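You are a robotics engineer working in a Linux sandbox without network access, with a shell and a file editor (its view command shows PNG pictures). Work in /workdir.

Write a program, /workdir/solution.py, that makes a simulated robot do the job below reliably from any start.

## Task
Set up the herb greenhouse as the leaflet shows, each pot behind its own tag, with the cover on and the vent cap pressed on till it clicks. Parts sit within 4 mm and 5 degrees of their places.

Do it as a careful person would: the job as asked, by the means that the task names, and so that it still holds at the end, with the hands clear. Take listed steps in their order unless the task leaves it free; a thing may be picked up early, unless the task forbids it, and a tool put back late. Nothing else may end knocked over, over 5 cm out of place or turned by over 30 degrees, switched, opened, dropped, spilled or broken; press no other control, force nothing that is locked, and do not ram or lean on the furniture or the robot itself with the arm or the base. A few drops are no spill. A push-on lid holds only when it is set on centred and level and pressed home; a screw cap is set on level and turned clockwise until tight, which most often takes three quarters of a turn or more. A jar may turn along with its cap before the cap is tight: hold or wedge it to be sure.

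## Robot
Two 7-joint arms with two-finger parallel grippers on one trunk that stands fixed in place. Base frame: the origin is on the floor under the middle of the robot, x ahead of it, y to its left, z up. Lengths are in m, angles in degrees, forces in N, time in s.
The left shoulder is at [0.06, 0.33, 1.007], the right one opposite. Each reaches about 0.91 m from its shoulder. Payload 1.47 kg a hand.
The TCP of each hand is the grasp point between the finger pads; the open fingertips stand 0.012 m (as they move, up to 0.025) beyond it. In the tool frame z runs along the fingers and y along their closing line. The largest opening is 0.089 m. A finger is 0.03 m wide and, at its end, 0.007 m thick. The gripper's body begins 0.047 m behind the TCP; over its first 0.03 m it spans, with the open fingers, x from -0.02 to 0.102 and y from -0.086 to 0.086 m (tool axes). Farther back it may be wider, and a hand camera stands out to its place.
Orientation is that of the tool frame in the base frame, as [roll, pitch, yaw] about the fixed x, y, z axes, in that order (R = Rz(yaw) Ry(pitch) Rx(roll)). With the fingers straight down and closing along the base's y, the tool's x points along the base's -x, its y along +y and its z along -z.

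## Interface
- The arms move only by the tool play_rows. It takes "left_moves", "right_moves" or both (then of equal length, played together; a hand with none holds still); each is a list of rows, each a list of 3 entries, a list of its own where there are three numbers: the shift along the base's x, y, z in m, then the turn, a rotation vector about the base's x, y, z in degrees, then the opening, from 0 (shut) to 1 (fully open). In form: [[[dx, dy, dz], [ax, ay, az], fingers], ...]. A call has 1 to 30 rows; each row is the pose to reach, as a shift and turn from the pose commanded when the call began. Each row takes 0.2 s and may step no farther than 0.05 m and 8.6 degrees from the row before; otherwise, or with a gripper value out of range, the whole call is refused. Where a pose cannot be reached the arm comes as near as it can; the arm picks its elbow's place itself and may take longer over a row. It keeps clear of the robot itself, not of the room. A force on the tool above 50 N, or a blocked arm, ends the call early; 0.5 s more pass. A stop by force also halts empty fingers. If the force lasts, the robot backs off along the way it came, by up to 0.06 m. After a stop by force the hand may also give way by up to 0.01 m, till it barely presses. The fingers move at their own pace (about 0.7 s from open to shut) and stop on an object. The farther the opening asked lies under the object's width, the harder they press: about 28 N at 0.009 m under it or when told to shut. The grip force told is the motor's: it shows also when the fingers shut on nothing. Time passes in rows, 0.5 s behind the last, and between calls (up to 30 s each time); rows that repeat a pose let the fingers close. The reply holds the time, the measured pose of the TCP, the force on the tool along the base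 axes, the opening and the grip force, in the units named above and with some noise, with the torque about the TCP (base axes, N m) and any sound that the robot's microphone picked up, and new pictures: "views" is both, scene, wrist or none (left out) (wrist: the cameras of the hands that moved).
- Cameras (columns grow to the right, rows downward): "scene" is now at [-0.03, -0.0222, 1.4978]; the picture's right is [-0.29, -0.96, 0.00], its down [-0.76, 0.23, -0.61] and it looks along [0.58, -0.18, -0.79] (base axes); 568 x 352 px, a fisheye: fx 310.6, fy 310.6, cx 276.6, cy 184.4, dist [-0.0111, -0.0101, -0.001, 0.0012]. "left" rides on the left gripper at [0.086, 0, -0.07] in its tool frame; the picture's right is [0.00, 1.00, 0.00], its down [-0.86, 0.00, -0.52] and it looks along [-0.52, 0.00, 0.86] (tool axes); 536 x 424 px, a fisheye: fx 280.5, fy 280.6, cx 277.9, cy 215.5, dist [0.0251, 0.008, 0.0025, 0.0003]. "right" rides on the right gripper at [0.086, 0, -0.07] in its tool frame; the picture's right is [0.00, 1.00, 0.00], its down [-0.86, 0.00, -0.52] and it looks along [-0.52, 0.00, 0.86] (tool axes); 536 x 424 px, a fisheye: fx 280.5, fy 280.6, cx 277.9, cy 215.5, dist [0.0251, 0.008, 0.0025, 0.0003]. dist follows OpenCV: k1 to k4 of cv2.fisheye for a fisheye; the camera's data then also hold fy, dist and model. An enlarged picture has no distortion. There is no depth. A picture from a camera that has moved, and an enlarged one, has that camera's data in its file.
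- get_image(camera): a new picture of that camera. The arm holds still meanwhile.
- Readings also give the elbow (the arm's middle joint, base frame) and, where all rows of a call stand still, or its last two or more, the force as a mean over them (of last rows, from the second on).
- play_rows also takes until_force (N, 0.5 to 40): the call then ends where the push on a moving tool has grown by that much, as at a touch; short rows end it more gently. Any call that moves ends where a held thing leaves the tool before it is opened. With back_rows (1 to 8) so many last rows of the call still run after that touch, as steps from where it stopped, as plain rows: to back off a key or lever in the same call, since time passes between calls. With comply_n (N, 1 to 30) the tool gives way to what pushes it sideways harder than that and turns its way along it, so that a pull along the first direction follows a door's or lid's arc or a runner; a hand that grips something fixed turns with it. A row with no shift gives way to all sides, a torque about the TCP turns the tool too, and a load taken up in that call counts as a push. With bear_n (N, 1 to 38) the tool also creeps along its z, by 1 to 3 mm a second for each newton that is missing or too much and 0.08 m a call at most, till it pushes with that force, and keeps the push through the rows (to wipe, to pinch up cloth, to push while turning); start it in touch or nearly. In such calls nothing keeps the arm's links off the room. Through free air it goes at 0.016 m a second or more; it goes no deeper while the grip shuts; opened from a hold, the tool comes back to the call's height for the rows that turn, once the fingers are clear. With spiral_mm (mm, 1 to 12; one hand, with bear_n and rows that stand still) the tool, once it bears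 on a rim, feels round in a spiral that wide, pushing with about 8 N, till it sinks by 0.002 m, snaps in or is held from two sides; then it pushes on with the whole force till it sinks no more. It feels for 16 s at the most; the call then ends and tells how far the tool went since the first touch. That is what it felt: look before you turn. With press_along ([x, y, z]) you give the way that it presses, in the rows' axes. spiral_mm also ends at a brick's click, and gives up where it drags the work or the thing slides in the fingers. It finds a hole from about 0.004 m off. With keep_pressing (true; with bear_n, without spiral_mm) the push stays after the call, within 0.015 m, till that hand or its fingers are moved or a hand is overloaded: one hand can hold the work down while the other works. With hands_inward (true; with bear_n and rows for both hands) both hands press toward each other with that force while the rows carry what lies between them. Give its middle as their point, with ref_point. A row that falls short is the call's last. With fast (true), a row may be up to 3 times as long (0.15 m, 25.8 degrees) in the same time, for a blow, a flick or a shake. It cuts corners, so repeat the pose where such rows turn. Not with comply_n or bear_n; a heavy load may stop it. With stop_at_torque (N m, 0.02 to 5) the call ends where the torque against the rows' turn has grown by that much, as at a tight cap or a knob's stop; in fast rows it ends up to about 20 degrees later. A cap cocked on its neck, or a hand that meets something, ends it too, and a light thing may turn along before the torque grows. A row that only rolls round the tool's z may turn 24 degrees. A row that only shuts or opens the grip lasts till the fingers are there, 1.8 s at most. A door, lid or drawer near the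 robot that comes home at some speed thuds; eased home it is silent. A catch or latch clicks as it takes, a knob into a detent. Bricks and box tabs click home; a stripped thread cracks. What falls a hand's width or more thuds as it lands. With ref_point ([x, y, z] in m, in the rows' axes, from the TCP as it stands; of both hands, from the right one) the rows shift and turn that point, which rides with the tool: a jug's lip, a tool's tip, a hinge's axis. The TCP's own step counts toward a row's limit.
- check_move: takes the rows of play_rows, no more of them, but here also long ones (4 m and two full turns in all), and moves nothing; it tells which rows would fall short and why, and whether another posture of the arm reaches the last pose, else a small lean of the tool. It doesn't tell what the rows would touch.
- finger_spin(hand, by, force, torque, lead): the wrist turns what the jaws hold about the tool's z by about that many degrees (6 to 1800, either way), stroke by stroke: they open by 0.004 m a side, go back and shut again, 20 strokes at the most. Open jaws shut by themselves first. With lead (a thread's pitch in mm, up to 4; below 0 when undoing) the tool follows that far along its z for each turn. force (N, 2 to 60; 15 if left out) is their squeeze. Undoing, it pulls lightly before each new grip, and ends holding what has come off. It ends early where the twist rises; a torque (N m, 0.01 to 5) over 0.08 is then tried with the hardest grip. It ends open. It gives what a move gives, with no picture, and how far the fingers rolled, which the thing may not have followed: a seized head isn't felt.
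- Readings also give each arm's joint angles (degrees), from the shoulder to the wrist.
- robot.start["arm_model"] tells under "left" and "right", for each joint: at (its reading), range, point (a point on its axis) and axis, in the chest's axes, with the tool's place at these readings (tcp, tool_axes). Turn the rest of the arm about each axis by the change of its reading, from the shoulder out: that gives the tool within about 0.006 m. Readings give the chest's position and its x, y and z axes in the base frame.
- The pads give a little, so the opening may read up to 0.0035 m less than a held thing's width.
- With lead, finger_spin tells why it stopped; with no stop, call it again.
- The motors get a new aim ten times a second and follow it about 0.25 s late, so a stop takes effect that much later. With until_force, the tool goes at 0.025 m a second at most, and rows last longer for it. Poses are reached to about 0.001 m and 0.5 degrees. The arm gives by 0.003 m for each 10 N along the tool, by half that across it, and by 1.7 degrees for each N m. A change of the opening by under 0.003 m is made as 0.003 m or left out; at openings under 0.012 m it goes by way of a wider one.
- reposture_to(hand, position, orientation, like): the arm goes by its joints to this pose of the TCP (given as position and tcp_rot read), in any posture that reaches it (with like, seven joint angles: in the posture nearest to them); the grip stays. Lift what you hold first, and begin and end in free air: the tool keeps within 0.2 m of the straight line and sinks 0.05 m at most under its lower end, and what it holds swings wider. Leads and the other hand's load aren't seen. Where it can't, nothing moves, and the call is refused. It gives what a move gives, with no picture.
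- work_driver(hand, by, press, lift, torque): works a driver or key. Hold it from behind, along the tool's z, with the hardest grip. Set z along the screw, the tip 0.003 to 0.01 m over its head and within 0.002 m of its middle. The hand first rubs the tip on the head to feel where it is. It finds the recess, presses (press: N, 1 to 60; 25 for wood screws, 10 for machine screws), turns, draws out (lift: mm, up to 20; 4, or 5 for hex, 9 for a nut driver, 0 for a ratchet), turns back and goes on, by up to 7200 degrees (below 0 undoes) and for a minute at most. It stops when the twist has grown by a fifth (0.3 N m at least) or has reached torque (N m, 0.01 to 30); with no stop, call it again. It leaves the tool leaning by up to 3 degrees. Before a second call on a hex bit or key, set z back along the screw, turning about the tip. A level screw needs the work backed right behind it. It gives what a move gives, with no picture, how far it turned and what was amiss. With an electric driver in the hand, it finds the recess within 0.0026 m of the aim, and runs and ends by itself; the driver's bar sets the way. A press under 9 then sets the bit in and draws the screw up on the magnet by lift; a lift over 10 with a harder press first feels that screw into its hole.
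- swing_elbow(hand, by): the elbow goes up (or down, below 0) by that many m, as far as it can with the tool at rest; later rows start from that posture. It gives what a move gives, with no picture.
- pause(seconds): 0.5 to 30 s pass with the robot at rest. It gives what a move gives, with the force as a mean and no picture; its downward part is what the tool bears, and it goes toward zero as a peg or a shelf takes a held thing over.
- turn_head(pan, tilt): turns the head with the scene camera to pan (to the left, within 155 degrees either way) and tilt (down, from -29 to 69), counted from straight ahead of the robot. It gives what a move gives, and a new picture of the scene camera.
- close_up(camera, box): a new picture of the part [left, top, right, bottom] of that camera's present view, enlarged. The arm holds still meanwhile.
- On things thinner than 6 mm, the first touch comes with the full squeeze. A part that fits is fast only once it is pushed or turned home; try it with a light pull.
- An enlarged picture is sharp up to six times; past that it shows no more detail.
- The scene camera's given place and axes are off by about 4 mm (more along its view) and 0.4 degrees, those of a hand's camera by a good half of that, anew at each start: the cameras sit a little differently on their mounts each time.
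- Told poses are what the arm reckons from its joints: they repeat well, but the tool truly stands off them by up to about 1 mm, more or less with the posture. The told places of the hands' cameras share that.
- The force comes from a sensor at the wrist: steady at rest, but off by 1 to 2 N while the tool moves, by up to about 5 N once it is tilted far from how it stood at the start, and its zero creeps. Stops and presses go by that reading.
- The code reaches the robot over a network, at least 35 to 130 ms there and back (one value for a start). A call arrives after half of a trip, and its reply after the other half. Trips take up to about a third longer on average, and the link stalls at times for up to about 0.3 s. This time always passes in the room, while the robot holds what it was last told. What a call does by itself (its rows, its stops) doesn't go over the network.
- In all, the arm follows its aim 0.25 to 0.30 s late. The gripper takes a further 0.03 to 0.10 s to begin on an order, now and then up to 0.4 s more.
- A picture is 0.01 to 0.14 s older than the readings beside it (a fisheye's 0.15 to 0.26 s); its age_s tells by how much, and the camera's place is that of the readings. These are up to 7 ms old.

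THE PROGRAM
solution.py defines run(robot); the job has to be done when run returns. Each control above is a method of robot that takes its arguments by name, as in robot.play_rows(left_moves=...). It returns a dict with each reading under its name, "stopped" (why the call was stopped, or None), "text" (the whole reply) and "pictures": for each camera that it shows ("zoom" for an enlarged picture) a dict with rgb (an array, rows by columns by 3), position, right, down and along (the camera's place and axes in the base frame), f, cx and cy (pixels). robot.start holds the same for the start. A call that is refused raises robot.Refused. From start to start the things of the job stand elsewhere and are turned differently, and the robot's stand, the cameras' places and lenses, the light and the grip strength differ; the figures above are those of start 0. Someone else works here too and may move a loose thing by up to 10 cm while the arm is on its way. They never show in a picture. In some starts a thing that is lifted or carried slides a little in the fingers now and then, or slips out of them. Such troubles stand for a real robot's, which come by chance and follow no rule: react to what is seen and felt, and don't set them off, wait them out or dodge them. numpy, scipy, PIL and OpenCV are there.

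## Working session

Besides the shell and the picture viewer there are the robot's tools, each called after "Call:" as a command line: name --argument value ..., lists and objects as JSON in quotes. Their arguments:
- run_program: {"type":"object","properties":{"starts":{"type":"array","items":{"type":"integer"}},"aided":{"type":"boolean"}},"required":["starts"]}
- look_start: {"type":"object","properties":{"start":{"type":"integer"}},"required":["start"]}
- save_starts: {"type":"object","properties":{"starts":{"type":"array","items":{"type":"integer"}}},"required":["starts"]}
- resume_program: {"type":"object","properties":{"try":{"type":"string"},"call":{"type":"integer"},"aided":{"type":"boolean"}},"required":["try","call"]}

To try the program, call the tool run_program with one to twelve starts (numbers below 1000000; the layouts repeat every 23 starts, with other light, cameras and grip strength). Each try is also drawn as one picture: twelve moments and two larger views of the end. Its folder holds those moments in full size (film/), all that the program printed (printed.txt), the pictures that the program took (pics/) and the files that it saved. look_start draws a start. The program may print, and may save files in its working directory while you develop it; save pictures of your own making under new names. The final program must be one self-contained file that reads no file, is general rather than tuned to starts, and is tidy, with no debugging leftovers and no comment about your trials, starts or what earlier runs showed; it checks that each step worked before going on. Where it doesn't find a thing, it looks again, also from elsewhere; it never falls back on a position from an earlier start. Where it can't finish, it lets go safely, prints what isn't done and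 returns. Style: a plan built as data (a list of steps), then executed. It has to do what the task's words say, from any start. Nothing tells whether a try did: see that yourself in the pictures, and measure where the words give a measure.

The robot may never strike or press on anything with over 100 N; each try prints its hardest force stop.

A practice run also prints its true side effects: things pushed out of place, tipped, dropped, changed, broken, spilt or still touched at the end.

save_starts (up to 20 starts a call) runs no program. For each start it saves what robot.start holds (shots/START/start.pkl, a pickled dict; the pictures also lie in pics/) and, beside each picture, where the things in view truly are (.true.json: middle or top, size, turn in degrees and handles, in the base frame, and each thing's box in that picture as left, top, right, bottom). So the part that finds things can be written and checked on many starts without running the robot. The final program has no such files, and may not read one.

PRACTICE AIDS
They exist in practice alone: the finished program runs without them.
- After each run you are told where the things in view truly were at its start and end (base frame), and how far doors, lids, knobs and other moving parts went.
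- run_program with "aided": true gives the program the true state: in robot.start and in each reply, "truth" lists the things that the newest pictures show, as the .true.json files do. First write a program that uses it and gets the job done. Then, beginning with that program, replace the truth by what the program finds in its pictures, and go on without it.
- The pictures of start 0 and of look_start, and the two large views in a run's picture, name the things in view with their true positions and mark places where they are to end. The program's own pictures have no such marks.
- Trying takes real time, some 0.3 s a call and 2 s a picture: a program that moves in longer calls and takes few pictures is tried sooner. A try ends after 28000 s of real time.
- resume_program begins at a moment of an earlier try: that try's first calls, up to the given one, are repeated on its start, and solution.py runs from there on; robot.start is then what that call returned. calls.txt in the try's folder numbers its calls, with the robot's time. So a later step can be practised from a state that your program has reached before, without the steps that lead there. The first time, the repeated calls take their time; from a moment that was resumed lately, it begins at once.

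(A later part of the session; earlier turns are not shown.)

```bash
cd /workdir; cat src/a_head.py src/b_geom.py src/d_view.py src/e_fit.py
```

```text
"""Sets up the herb greenhouse: deck, pots, tags, cover and vent cap.

Lengths are in m and angles in degrees. A pose is a 4 x 4 matrix in the base frame.
"""
from collections import namedtuple
from itertools import permutations

import cv2
import numpy as np
from scipy.spatial.transform import Rotation


# ---------------------------------------------------------------- geometry

UP = np.array([0.0, 0.0, 1.0])


def pose_of(position=(0, 0, 0), rotation=np.eye(3)):
    pose = np.eye(4)
    pose[:3, :3], pose[:3, 3] = rotation, position
    return pose


def turn(vector):
    return Rotation.from_rotvec(vector, degrees=True).as_matrix()


def turn_vector(rotation):
    return Rotation.from_matrix(rotation).as_rotvec(degrees=True)


def upright(position, yaw=0.0):
    return pose_of(position, turn(yaw * UP))


def place(pose, points):
    return np.asarray(points, float) @ pose[:3, :3].T + pose[:3, 3]


def shifted(pose, shift):
    return pose_of(pose[:3, 3] + shift, pose[:3, :3])


def nudged(pose, step):
    """The pose shifted by step[:3] and turned about its own origin by step[3:]."""
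    return pose_of(pose[:3, 3] + step[:3], turn(step[3:]) @ pose[:3, :3])


def between(start, goal):
    """The step that nudges start to goal."""
    return np.append(goal[:3, 3] - start[:3, 3], turn_vector(goal[:3, :3] @ start[:3, :3].T))


def heading(vector):
    return float(np.degrees(np.arctan2(vector[1], vector[0])))


def yaw_of(pose):
    return heading(pose[:3, 0])


def tilt_of(pose):
    return float(np.degrees(np.arccos(np.clip(pose[2, 2], -1, 1))))


def nearest(angle, to, period):
    return to + (angle - to + period / 2) % period - period / 2


def apart(a, b):
    """Level distance between two poses."""
    return float(np.linalg.norm(a[:2, 3] - b[:2, 3]))


def circle(radius, z, x=0.0, y=0.0, count=36):
    a = np.linspace(0, 2 * np.pi, count, endpoint=False)
    return np.stack([x + radius * np.cos(a), y + radius * np.sin(a), np.full(count, z)], 1)


def box(xs, ys, zs):
    return np.array([(x, y, z) for x in xs for y in ys for z in zs], float)


def rectangle(length, width, z, x=0.0, y=0.0):
    return box((x - length / 2, x + length / 2), (y - width / 2, y + width / 2), (z,))


# ---------------------------------------------------------------- pictures

class View:
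    """A picture, its camera's pose, and the convex bodies that hide parts of it."""

    def __init__(self, picture, pose=None, blockers=()):
        self.rgb = np.asarray(picture["rgb"], np.float32)
        axes = np.array([picture["right"], picture["down"], picture["along"]], float).T
        self.pose = pose_of(picture["position"], axes) if pose is None else pose
        self.focal = np.array([picture["f"], picture.get("fy", picture["f"])], float)
        self.middle = np.array([picture["cx"], picture["cy"]], float)
        self.dist = picture["dist"] if picture.get("model") == "fisheye" else None
        self.blockers = list(blockers)
        self.fields = {}

    def flat(self, points):
        """Points on the camera's unit plane."""
        local = (np.asarray(points, float) - self.pose[:3, 3]) @ self.pose[:3, :3]
        return local[..., :2] / np.maximum(local[..., 2:], 1e-4)

    def bend(self, angle):
        return 1 + sum(k * angle ** (2 * i + 2) for i, k in enumerate(self.dist))

    def project(self, points):
        flat = self.flat(points)
        if self.dist is not None:
            radius = np.maximum(np.linalg.norm(flat, axis=-1, keepdims=True), 1e-9)
            angle = np.arctan(radius)
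            flat = flat * angle * self.bend(angle) / radius
        return flat * self.focal + self.middle

    def rays(self, pixels):
        flat = (np.asarray(pixels, float) - self.middle) / self.focal
        if self.dist is not None:
            radius = np.maximum(np.linalg.norm(flat, axis=-1, keepdims=True), 1e-9)
            angle = radius
            for _ in range(6):
                angle = radius / self.bend(angle)
            flat = flat * np.tan(angle) / radius
        return np.concatenate([flat, np.ones_like(flat[..., :1])], -1) @ self.pose[:3, :3].T

    def on_level(self, pixels, z):
        rays = self.rays(pixels)
        return self.pose[:3, 3] + rays * (z - self.pose[2, 3]) / rays[..., 2:]

    def pixel_size(self, point):
        return float(np.linalg.norm(point - self.pose[:3, 3]) / self.focal[0])

    def hull(self, points):
        """Indices of the points that make a convex body's outline, clockwise in the picture."""
        return cv2.convexHull((1000 * self.flat(points)).astype(np.float32), returnPoints=False)[:, 0]

    def covered(self, points, body, margin=0.0):
        """Which points lie within the outline of a convex body, widened by margin pixels."""
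        corners = self.flat(body[self.hull(body)])
        sides = np.roll(corners, -1, 0) - corners
        outward = sides[:, ::-1] * (1, -1) / np.maximum(np.linalg.norm(sides, axis=1, keepdims=True), 1e-12)
        beyond = self.flat(points) @ outward.T - (corners * outward).sum(1)
        return beyond.max(-1) * self.focal[0] < margin

    def shows(self, points, margin=3.0):
        pixels = self.project(points)
        seen = ((pixels > margin) & (pixels < np.array(self.rgb.shape[1::-1]) - 1 - margin)).all(-1)
        for body in self.blockers:
            seen &= ~self.covered(points, body, margin)
        return seen

    def field(self, name):
        if name not in self.fields:
            self.fields[name] = FIELDS[name](cv2.GaussianBlur(self.rgb, (0, 0), 0.8)).astype(np.float32)
        return self.fields[name]


def sample(image, pixels):
    pixels = np.asarray(pixels, np.float32)
    grid = pixels.reshape(-1, pixels.shape[-2], 2)
    values = cv2.remap(image, grid[..., 0], grid[..., 1], cv2.INTER_LINEAR, borderMode=cv2.BORDER_REPLICATE)
    return values.reshape(pixels.shape[:-1] + image.shape[2:])


def share(rgb, weights):
    """A mix of the colour channels, relative to the brightness."""
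    return rgb @ np.array(weights, np.float32) / (rgb.mean(-1) + 25)


FIELDS = {
    "bright": lambda rgb: rgb.max(-1) / 150,
    "light": lambda rgb: rgb.mean(-1) / 150,
    "dark": lambda rgb: -rgb.max(-1) / 150,
    "white": lambda rgb: rgb.min(-1) / 120,
    "not white": lambda rgb: -rgb.min(-1) / 120,
    "grey": lambda rgb: share(rgb, (-1.5, 0, 1.5)) - rgb.mean(-1) / 200,
    "green": lambda rgb: share(rgb, (-1, 1, 0)),
    "red": lambda rgb: share(rgb, (1.5, -2.7, 1.2)),
    "yellow": lambda rgb: share(rgb, (-1.5, 3, -1.5)),
    "blue": lambda rgb: share(rgb, (-0.7, 0, 0.7)),
}


# ---------------------------------------------------------------- fitting outlines to pictures

# A convex body, or with chain an open clockwise line, inside which the named field is higher.
Outline = namedtuple("Outline", "field points chain behind", defaults=(False, ()))
Fit = namedtuple("Fit", "pose support seen")


def trace(view, pose, outline, margin):
    """Points along the visible part of an outline, in the thing's frame, and their outward normals."""
    corners = outline.points
    if not outline.chain:
        order = view.hull(place(pose, corners))
        corners = corners[np.append(order, order[0])]
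    run = np.append(0, np.cumsum(np.linalg.norm(np.diff(view.project(place(pose, corners)), axis=0), axis=1)))
    count = int(np.clip(run[-1] / 2.5, 4, 160))
    at = (np.arange(count) + 0.5) * run[-1] / count
    points, ahead = (np.stack([np.interp(s, run, c) for c in corners.T], 1) for s in (at, at + 0.05))
    world = place(pose, points)
    along = view.project(place(pose, ahead)) - view.project(world)
    normals = along[:, ::-1] * (1, -1) / np.maximum(np.linalg.norm(along, axis=1, keepdims=True), 1e-9)
    seen = view.shows(world, margin)
    for body in outline.behind:
        seen &= ~view.covered(world, place(pose, body), margin)
    return points[seen], normals[seen], count


def find_edges(field, pixels, normals, reach):
    """Where the field falls most steeply along each normal: offsets in pixels, and the falls."""
    steps = np.arange(-np.ceil(reach) - 1.5, np.ceil(reach) + 1.6, 0.5)
    profiles = sample(field, pixels[:, None] + normals[:, None] * steps[:, None])
    falls, steps = profiles[:, :-4] - profiles[:, 4:], steps[2:-2]
    peaks = (falls[:, 1:-1] >= falls[:, :-2]) & (falls[:, 1:-1] >= falls[:, 2:])
    liking = falls[:, 1:-1] * peaks * (1 - 0.5 * (steps[1:-1] / steps[-1]) ** 2)
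    best, rows = liking.argmax(1) + 1, np.arange(len(pixels))
    before, fall, after = (falls[rows, best + k] for k in (-1, 0, 1))
    fine = np.clip(0.5 * (before - after) / np.minimum(before - 2 * fall + after, -1e-9), -1, 1)
    return steps[best] + 0.5 * fine, np.where(liking.max(1) > 0, fall, 0.0)


def fit(views, pose, outlines, spread, reaches):
    """Moves a thing's pose till its outlines lie on the pictures' edges.

    spread tells how far each of the six coordinates may be off; reaches are the search distances of
    the passes. support is the share of the visible outline that found an edge, seen the visible share.
    """
    free = np.flatnonzero(spread)
    units = np.diag(np.asarray(spread, float))[free]
    state = np.zeros(len(free))
    for reach in reaches:
        now = nudged(pose, state @ units)
        probes = [nudged(pose, state @ units + 0.01 * unit) for unit in units]
        parts, total = [], 0
        for view in views:
            window = max(1.5, reach / view.pixel_size(now[:3, 3]))
            for outline in outlines:
                points, normals, count = trace(view, now, outline, 2.5)
                total += count
                if len(points):
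                    pixels = view.project(place(now, points))
                    offsets, falls = find_edges(view.field(outline.field), pixels, normals, window)
                    slopes = [((view.project(place(p, points)) - pixels) * normals).sum(1) / 0.01 for p in probes]
                    parts.append(np.column_stack([offsets, falls, np.full(len(points), window)] + slopes))
        if not parts:
            return Fit(pose, 0.0, 0.0)
        table = np.vstack(parts)
        offsets, falls, windows, slopes = table[:, 0], table[:, 1], table[:, 2], table[:, 3:]
        trust = np.clip((falls - 0.015) / 0.06, 0, 1)
        step = np.zeros(len(free))
        for tightness in (1, 1, 2, 2, 4, 4):
            misses = offsets - slopes @ step
            weights = trust / (1 + (misses / np.maximum(windows / tightness, 0.6)) ** 2) ** 2
            normal = slopes.T @ (slopes * weights[:, None]) + np.eye(len(free))
            step = np.linalg.solve(normal, slopes.T @ (weights * offsets) - state)
        state = state + step
    found = (trust > 0.3) & (np.abs(offsets - slopes @ step) < np.maximum(1.0, windows / 2))
    return Fit(nudged(pose, state @ units), float(found.mean()), len(found) / total)
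```

```bash
cd /workdir; cat src/f_parts.py src/g_arm.py dbg.py common.py e10.py dev.py sv.py kin.py mk.sh
```

```text
# ---------------------------------------------------------------- the parts
# Each part's frame has z up and its origin in the middle of its underside (the deck's: of its top face).
# x runs from front to back when the part is in place; the long sides and the tags' faces run along y.

BOARD = 0.010
TROUGH_SIZE = (0.120, 0.280, 0.062)
DECK_SIZE = (0.106, 0.266)
DECK_SEAT = 0.054
HOLE_X, HOLE_RADIUS, PITCH = 0.014, 0.0243, 0.078
SLOT_X, SOCKET_TOP = -0.0362, 0.0125
POT_RADIUS, POT_HEIGHT, POT_COLLAR = 0.027, 0.054, 0.042
TAG_WIDTH, TAG_HEIGHT, TAG_NECK, STEM_WIDTH, TAG_THICKNESS = 0.036, 0.050, 0.024, 0.0118, 0.003
COVER_SIZE = (0.105, 0.265, 0.077)
NECK_RADIUS, NECK_TOP = 0.014, 0.097
CAP_RADIUS, CAP_HEIGHT = 0.0185, 0.014
BAYS = (PITCH, 0.0, -PITCH)


def rounded(depth, width, radius, heights):
    return np.vstack([circle(radius, z, x, y, 12) for z in heights
                      for x, y, _ in rectangle(depth - 2 * radius, width - 2 * radius, 0)])


def cylinder(radius, low, high):
    return np.vstack([circle(radius, low), circle(radius, high)])


def trough_outlines():
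    return [Outline("green", rounded(*TROUGH_SIZE[:2], 0.006, (0.002, TROUGH_SIZE[2] - 0.001)))]


def slot_outlines():
    return [Outline("dark", rectangle(0.004, 0.013, SOCKET_TOP, SLOT_X, y)) for y in BAYS]


def deck_outlines():
    raised = [box((-0.018, 0.018), (y - 0.003, y + 0.003), (0, 0.027)) for y in (-0.118, 0.118)]
    raised += [box((SLOT_X - 0.006, SLOT_X + 0.006), (y - 0.0125, y + 0.0125), (0, SOCKET_TOP)) for y in BAYS]
    holes = [Outline("not white", circle(HOLE_RADIUS, 0, HOLE_X, y), behind=raised) for y in BAYS]
    return holes + slot_outlines() + [Outline("white", rectangle(*DECK_SIZE, 0), behind=raised)]


def pot_outlines(colour):
    return [Outline("dark", circle(POT_RADIUS - 0.0025, POT_HEIGHT)),
            Outline(colour, np.vstack([cylinder(POT_RADIUS, POT_COLLAR, POT_HEIGHT), circle(0.017, 0.0)]))]


def plate(profile):
    """A part of a tag from its half widths at some heights."""
    return np.vstack([box((-TAG_THICKNESS / 2, TAG_THICKNESS / 2), (-y, y), (z,)) for y, z in profile])


TAG_HEAD = plate([(TAG_WIDTH / 2, TAG_NECK), (TAG_WIDTH / 2, TAG_HEIGHT - 0.004),
                  (TAG_WIDTH / 2 - 0.0012, TAG_HEIGHT - 0.0012), (TAG_WIDTH / 2 - 0.004, TAG_HEIGHT)])
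TAG_STEM = plate([(0.003, 0.0), (STEM_WIDTH / 2, 0.005), (STEM_WIDTH / 2, TAG_NECK)])


def tag_outlines(colour):
    return [Outline(colour, TAG_HEAD, behind=[TAG_STEM]), Outline(colour, TAG_STEM, behind=[TAG_HEAD])]


def neck_outlines():
    return [Outline("dark", circle(0.011, NECK_TOP))]


def cover_outlines():
    """The lower edge of the clear cover's walls, seen through its roof."""
    return [Outline("light", rectangle(COVER_SIZE[0] - 0.004, COVER_SIZE[1] - 0.004, 0.0015))] + neck_outlines()


def roof_outlines():
    walls = rounded(COVER_SIZE[0] - 0.004, COVER_SIZE[1] - 0.004, 0.003, (0.0, COVER_SIZE[2] - 0.001))
    return [Outline("grey", walls)] + neck_outlines()


def cap_outlines():
    return [Outline("green", circle(CAP_RADIUS - 0.0002, CAP_HEIGHT - 0.001))]


# ---------------------------------------------------------------- the arms

FULL_OPENING = 0.0888
FINGER_HALF_WIDTH = 0.015
CAMERA_MOUNT = pose_of((0.0857, 0.0, -0.0703), turn((0, -31.15, 0)) @ turn((0, 0, 90)))
# The straight edges of an open finger as the hand's camera sees them, in the tool frame.
FINGER_EDGES = np.array([
    [[12.0, -69.8, -45.4], [12.0, -62.1, -37.7]], [[15.0, -53.0, -29.0], [15.0, -52.9, -11.9]],
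    [[15.0, -51.9, -2.4], [15.0, -51.9, 10.3]], [[15.0, -51.0, 10.25], [15.0, -47.2, 10.25]],
    [[9.4, -44.3, 10.2], [-10.5, -44.3, 10.15]], [[-14.2, -44.3, 7.5], [-14.2, -44.3, -22.6]]]) / 1000
ELBOW_UP = (0, 20, 0, 90, 0, 50, 0)


def lean(azimuth, tilt):
    """Tool axes with the fingers down, leaning by tilt toward azimuth, and the camera on that side."""
    return turn(azimuth * UP) @ turn((0, -tilt, 0)) @ np.diag([1.0, -1.0, -1.0])


def finger_length(width):
    """How far the fingertips stand beyond the TCP at an opening."""
    return float(np.sqrt(0.055 ** 2 - (width / 2 - 0.009) ** 2) - 0.030)


class Arm:
    def __init__(self, robot, side):
        self.robot, self.side = robot, side
        self.sign = 1 if side == "left" else -1
        self.mount = CAMERA_MOUNT
        self.read(robot.start)
        self.aim, self.opening = self.pose, self.width

    def read(self, reply):
        angles = reply[self.side + "_tcp_rot"]
        self.pose = pose_of(reply[self.side + "_position"], Rotation.from_euler("xyz", angles, degrees=True).as_matrix())
        self.width = reply[self.side + "_width"]
        self.force = np.array(reply.get(self.side + "_mean force", reply[self.side + "_wrist_force"]))
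        self.joints = np.array(reply[self.side + "_joint angles"])
        return reply

    def play(self, poses, **options):
        fingers = float(np.clip(self.opening / FULL_OPENING, 0, 1))
        rows = [[step[:3].tolist(), step[3:].tolist(), fingers] for step in (between(self.aim, p) for p in poses)]
        reply = self.read(self.robot.play_rows(**{self.side + "_moves": rows}, **options))
        miss = between(poses[-1], self.pose)
        arrived = not reply["stopped"] and np.linalg.norm(miss[:3]) < 0.0015 and np.linalg.norm(miss[3:]) < 1
        self.aim = nudged(poses[-1], 0.3 * miss) if arrived else self.pose
        return reply

    def move(self, *goals, step=0.045, settle=1, **options):
        """Goes through the goals on straight lines, easing into and out of each."""
        poses, start = [], self.aim
        for goal in goals:
            change = between(start, goal)
            count = int(1.5 * max(np.linalg.norm(change[:3]) / step, np.linalg.norm(change[3:]) / 8)) + 1
            poses += [nudged(start, change * t * t * (3 - 2 * t)) for t in np.arange(1, count + 1) / count]
            start = goal
        poses += [start] * settle
        while poses:
            reply = self.play(poses[:30], **options)
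            poses = [] if reply["stopped"] else poses[30:]
        return reply

    def grip(self, opening):
        self.opening = opening
        return self.play([self.aim] * 2)

    def reposture(self, goal):
        angles = Rotation.from_matrix(goal[:3, :3]).as_euler("xyz", degrees=True)
        reply = self.read(self.robot.reposture_to(hand=self.side, position=goal[:3, 3].tolist(),
                                                  orientation=angles.tolist(), like=list(ELBOW_UP)))
        self.aim = self.pose
        return reply

    def view_of(self, picture):
        half, tip = self.width / 2, finger_length(self.width) - 0.0015
        bodies = [box((-0.03, 0.035), (-0.05, 0.05), (-0.08, -0.047))]
        for s in (1, -1):
            bodies.append(box((-FINGER_HALF_WIDTH, FINGER_HALF_WIDTH), (s * half, s * (half + 0.009)), (-0.05, tip)))
            bodies.append(box((-0.018, 0.018), (s * (half + 0.006), s * (half + 0.03)), (-0.06, tip - 0.034)))
        return View(picture, self.pose @ self.mount, [place(self.pose, body) for body in bodies])

    def look(self):
        self.wide = self.view_of(self.robot.get_image(camera=self.side)["pictures"][self.side])
        self.wide.pose = self.pose @ self.mount
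        return self.wide

    def zoom(self, points):
        self.wide.pose = self.pose @ self.mount
        return self.view_of(close_up(self.robot, self.side, self.wide, points))

    def calibrate(self):
        """Finds how the camera sits on the hand from where it sees the open fingers."""
        view = self.look()
        view.blockers = []
        edges = [e for edge in FINGER_EDGES for e in (edge, edge[::-1] * (1, -1, 1))]
        found = fit([view], self.pose, [Outline("dark", e, True) for e in edges],
                    [0.004] * 3 + [0.2] * 3, (0.005, 0.002, 0.001, 0.0005))
        self.mount = np.linalg.inv(found.pose) @ view.pose
        return found.support


def close_up(robot, camera, wide, points):
    """An enlarged picture of the part of a wide view that holds the points."""
    pixels = wide.project(points)
    size = np.array(wide.rgb.shape[1::-1])
    half = int(np.clip(np.ptp(pixels, axis=0).max() / 2, 46, size[1] / 2 - 1))
    middle = np.clip((pixels.min(0) + pixels.max(0)) / 2, half, size - half).astype(int)
    return robot.close_up(camera=camera, box=(np.append(middle - half, middle + half)).tolist())["pictures"]["zoom"]


np.set_printoptions(precision=4, suppress=True, linewidth=170)
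import pickle
VIEWS = {}
def keep(name, view, *extra):
    VIEWS[f'{len(VIEWS):03d}_{name}'] = (view.rgb.astype(np.uint8), {k: v for k, v in view.__dict__.items() if k not in ('rgb', 'fields')}, extra)
def dump():
    pickle.dump(VIEWS, open('views.pkl', 'wb'))
def ps(p): return f'{p[:3,3]*1000} yaw {yaw_of(p):.2f} tilt {tilt_of(p):.2f}'
def say(tag, arm, r):
    extra = [l for l in r['text'].split('\n') if not l.startswith(('left_', 'right_', 'chest', 'head', 'time', 'left joints', 'right joints', 'truth'))]
    print(tag, 't', r['time'], arm.pose[:3, 3], 'w', arm.width, 'g', r[arm.side + '_grasp_force'], 'F', arm.force, arm.joints.round(), (r['stopped'] or '')[:80], [e[:150] for e in extra if not e.startswith('stopped')])
def truth(r):
    return {t['name']: t for t in r.get('truth', [])}

def pinch(point, az, tilt, width, inset=0.005):
    R = lean(az, tilt)
    corner = np.array(point) - inset * turn(az * UP)[:, 0]
    return pose_of(corner - R @ (-FINGER_HALF_WIDTH, 0, finger_length(width)), R)

def hover(arm, point, az, tilt, dist):
    R = lean(az, tilt)
    return pose_of(np.array(point) - (R @ arm.mount[:3, 2]) * dist - R @ arm.mount[:3, 3], R)

def run(robot):
    try: go(robot)
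    finally: dump()

def go(robot):
    L, R = Arm(robot, 'left'), Arm(robot, 'right')
    say('rp', R, R.reposture(pose_of([0.45, -0.52, 1.05], lean(0, 10))))
    say('rp', L, L.reposture(pose_of([0.45, 0.55, 1.05], lean(0, 10))))
    r = robot.turn_head(pan=0, tilt=44); T = truth(r)
    wide = View(r['pictures']['scene']); keep('scene', wide, T)
    for y in (0.32, 0.0, -0.32):
        keep('scenez', View(close_up(robot, 'scene', wide, box((0.5, 0.88), (y - 0.22, y + 0.22), (0.74, 0.8)))), T)
    keep('leaflet', View(close_up(robot, 'scene', wide, np.array(T['herb greenhouse leaflet']['centre']) + box((-.05, .05), (-.24, .24), (-.14, .14)))), T)
    def visit(A, name, az, tilt, dist, z):
        if name not in T: return print('no', name)
        r = A.move(hover(A, T[name]['centre'][:2] + [z], az, tilt, dist), settle=3, views='wrist'); say(name, A, r)
        for k, t in truth(r).items():
            if k in T and np.abs(np.subtract(t['centre'], T[k]['centre'])).max() > 0.002: print('MOVED', k, T[k], t)
            T[k] = t
        if name == 'herb trough': print(A.calibrate(), A.mount[:3, 3])
        keep(A.side + '_' + name, A.look(), dict(T))
    visit(R, 'herb trough', 20, 32, 0.26, 0.8)
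    visit(R, 'pot deck', 30, 25, 0.26, 0.766)
    visit(R, 'clear cover', -20, 25, 0.2, 0.847)
    R.move(pose_of([0.45, -0.52, 1.05], lean(0, 10)))
    visit(L, 'herb trough', -20, 32, 0.26, 0.8)
    for n in ('chives pot', 'basil pot', 'sage pot', 'basil tag', 'sage tag', 'chives tag', 'vent cap'):
        visit(L, n, -10, 20, 0.2, 0.8)
import glob,pickle,json,sys
for f in sorted(glob.glob('/workdir/src/*.py')): exec(compile(open(f).read(),f,'exec'))
np.set_printoptions(precision=4,suppress=True,linewidth=170)
def toolpose(r,side): return pose_of(r[side+'_position'],Rotation.from_euler('xyz',r[side+'_tcp_rot'],degrees=True).as_matrix())
def loadpic(f):
    p=json.load(open(f[:-4]+'.json')); p['rgb']=cv2.imread(f)[:,:,::-1].copy(); return p
def draw(view,items,scale=2,crop=None,gamma=1):
    im=(255*(view.rgb[:,:,::-1]/255)**gamma).astype(np.uint8)
    im=cv2.resize(im,None,fx=scale,fy=scale,interpolation=cv2.INTER_CUBIC); allp=[]
    for pose,outlines in items:
        for o in outlines:
            P,N,_=trace(view,pose,o,2.5)
            for p in view.project(place(pose,P)):
                q=(p+0.5)*scale-0.5; allp.append(q); cv2.circle(im,tuple(int(round(c*16)) for c in q),10,(255,0,255),-1,cv2.LINE_AA,4)
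    if crop and allp:
        a=np.maximum(np.min(allp,0)-crop,0).astype(int); b=(np.max(allp,0)+crop).astype(int); im=im[a[1]:b[1],a[0]:b[0]]
    return im
def sheet(ims,cols,size=None,out='/workdir/tmp/m.png',labels=None):
    if size: ims=[cv2.resize(i,None,fx=size/max(i.shape[:2]),fy=size/max(i.shape[:2]),interpolation=cv2.INTER_AREA if size<max(i.shape[:2]) else cv2.INTER_CUBIC) for i in ims]
    H=max(i.shape[0] for i in ims);W=max(i.shape[1] for i in ims)
    ims=[cv2.copyMakeBorder(i,0,H-i.shape[0],0,W-i.shape[1],0) for i in ims]
    if labels:
        for i,l in zip(ims,labels): cv2.putText(i,str(l),(3,14),0,0.5,(255,255,0),1)
    while len(ims)%cols: ims.append(np.zeros_like(ims[0]))
    cv2.imwrite(out,np.vstack([np.hstack(ims[r:r+cols]) for r in range(0,len(ims),cols)]))
def observe(views,pose,outlines,reach=2):
    """edge rays: list of (view idx, outline idx, model points, normals, measured pixels)"""
    out=[]
    for j,v in enumerate(views):
        for i,o in enumerate(outlines):
            P,N,_=trace(v,pose,o,2.5)
            if len(P)==0: continue
            px=v.project(place(pose,P)); off,fall=find_edges(v.field(o.field),px,N,reach); k=fall>0.05
            if k.any(): out.append((j,i,P[k],N[k],(px+N*off[:,None])[k]))
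    return out
def ps(p): return f'{p[:3,3]*1000} yaw {yaw_of(p):.2f} tilt {tilt_of(p):.2f}'
from dev import *
def views(run):
    D=pickle.load(open(f'/workdir/runs/{run}/views.pkl','rb')); out={}
    for k,(rgb,d,extra) in D.items():
        v=View.__new__(View); v.__dict__.update(d); v.rgb=rgb.astype(np.float32); v.fields={}; out[k]=(v,extra)
    return out
if __name__=='__main__':
    ims=[];lab=[]
    for k,(v,e) in views(sys.argv[1]).items():
        if len(sys.argv)>4 and not any(a in k for a in sys.argv[4:]): continue
        n=k[4:].split('_')[0]; items=[]
        if e and n+'_outlines' in globals(): items=[(e[0],globals()[n+'_outlines'](*e[1:]))]
        ims.append(draw(v,items,2)); lab.append(k)
    sheet(ims,int(sys.argv[2]),int(sys.argv[3]),labels=lab)
import numpy as np, pickle
from scipy.spatial.transform import Rotation as Rot
from scipy.optimize import least_squares
S=pickle.load(open('/workdir/shots/0/start.pkl','rb'))
def fk(side,q,links=False):
    m=S['arm_model'][side]; R=np.eye(3); t=np.array(S['chest position']); pts=[]
    for i in range(7):
        a=np.array(m['axis'][i]); a=a/np.linalg.norm(a); p=np.array(m['point'][i])
        pts.append(R@p+t)
        Ri=Rot.from_rotvec(a*np.radians(q[i]-m['at'][i])).as_matrix()
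        t=t+R@(p-Ri@p); R=R@Ri
    out=R@np.array(m['tcp'])+t, R@np.array(m['tool_axes']).T
    return out+(pts,) if links else out
def tool(az,tilt):
    """camera on the side of az, fingers leaning toward az"""
    return Rot.from_euler('z',az,degrees=True).as_matrix()@Rot.from_euler('y',-tilt,degrees=True).as_matrix()@np.diag([1.,-1,-1])
def ik(side,p,R,q0=None):
    m=S['arm_model'][side]; rg=np.array(m['range'])
    if q0 is None: q0=np.array([0,30,0,80,0,50,0.])
    def f(q):
        P,Q=fk(side,q)
        return np.r_[(P-p)*1000,Rot.from_matrix(Q@R.T).as_rotvec(degrees=True)*5,0.002*(q-q0)]
    r=least_squares(f,q0,bounds=(rg[:,0],rg[:,1]))
    return r.x,np.linalg.norm(r.fun[:6])
if __name__=='__main__':
    np.set_printoptions(precision=3,suppress=True)
    print(fk('right',[34.7, 62.4, -29.2, 24.5, 22.9, 88.9, -157.4],True))
    print(fk('left',[28.3, 21.5, -29.4, 98.3, 11.6, 63.2, 175.3]))
    for side,p,az in [('left',[0.72,-0.13,0.87],0),('left',[0.72,-0.13,0.87],-30),('left',[0.70,-0.13,0.87],-15),('left',[0.70,-0.13,0.87],5),('left',[0.78,0.45,0.87],0),('right',[0.73,0.11,0.9],0),('right',[0.73,0.11,0.9],35),('right',[0.73,0.11,0.9],50),('right',[0.73,0.11,0.84],-15),('right',[0.73,0.07,0.84],-15),('right',[0.7,-0.15,0.84],90),('right',[0.7,-0.3,0.84],90)]:
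        print(side,p,az)
        for tilt in [10,15,20,25,30,35]:
            q,e=ik(side,np.array(p),tool(az,tilt)); print('   ',tilt,q.round(0),round(e,1))
#!/bin/bash
cat "$@" > /workdir/solution.py
```

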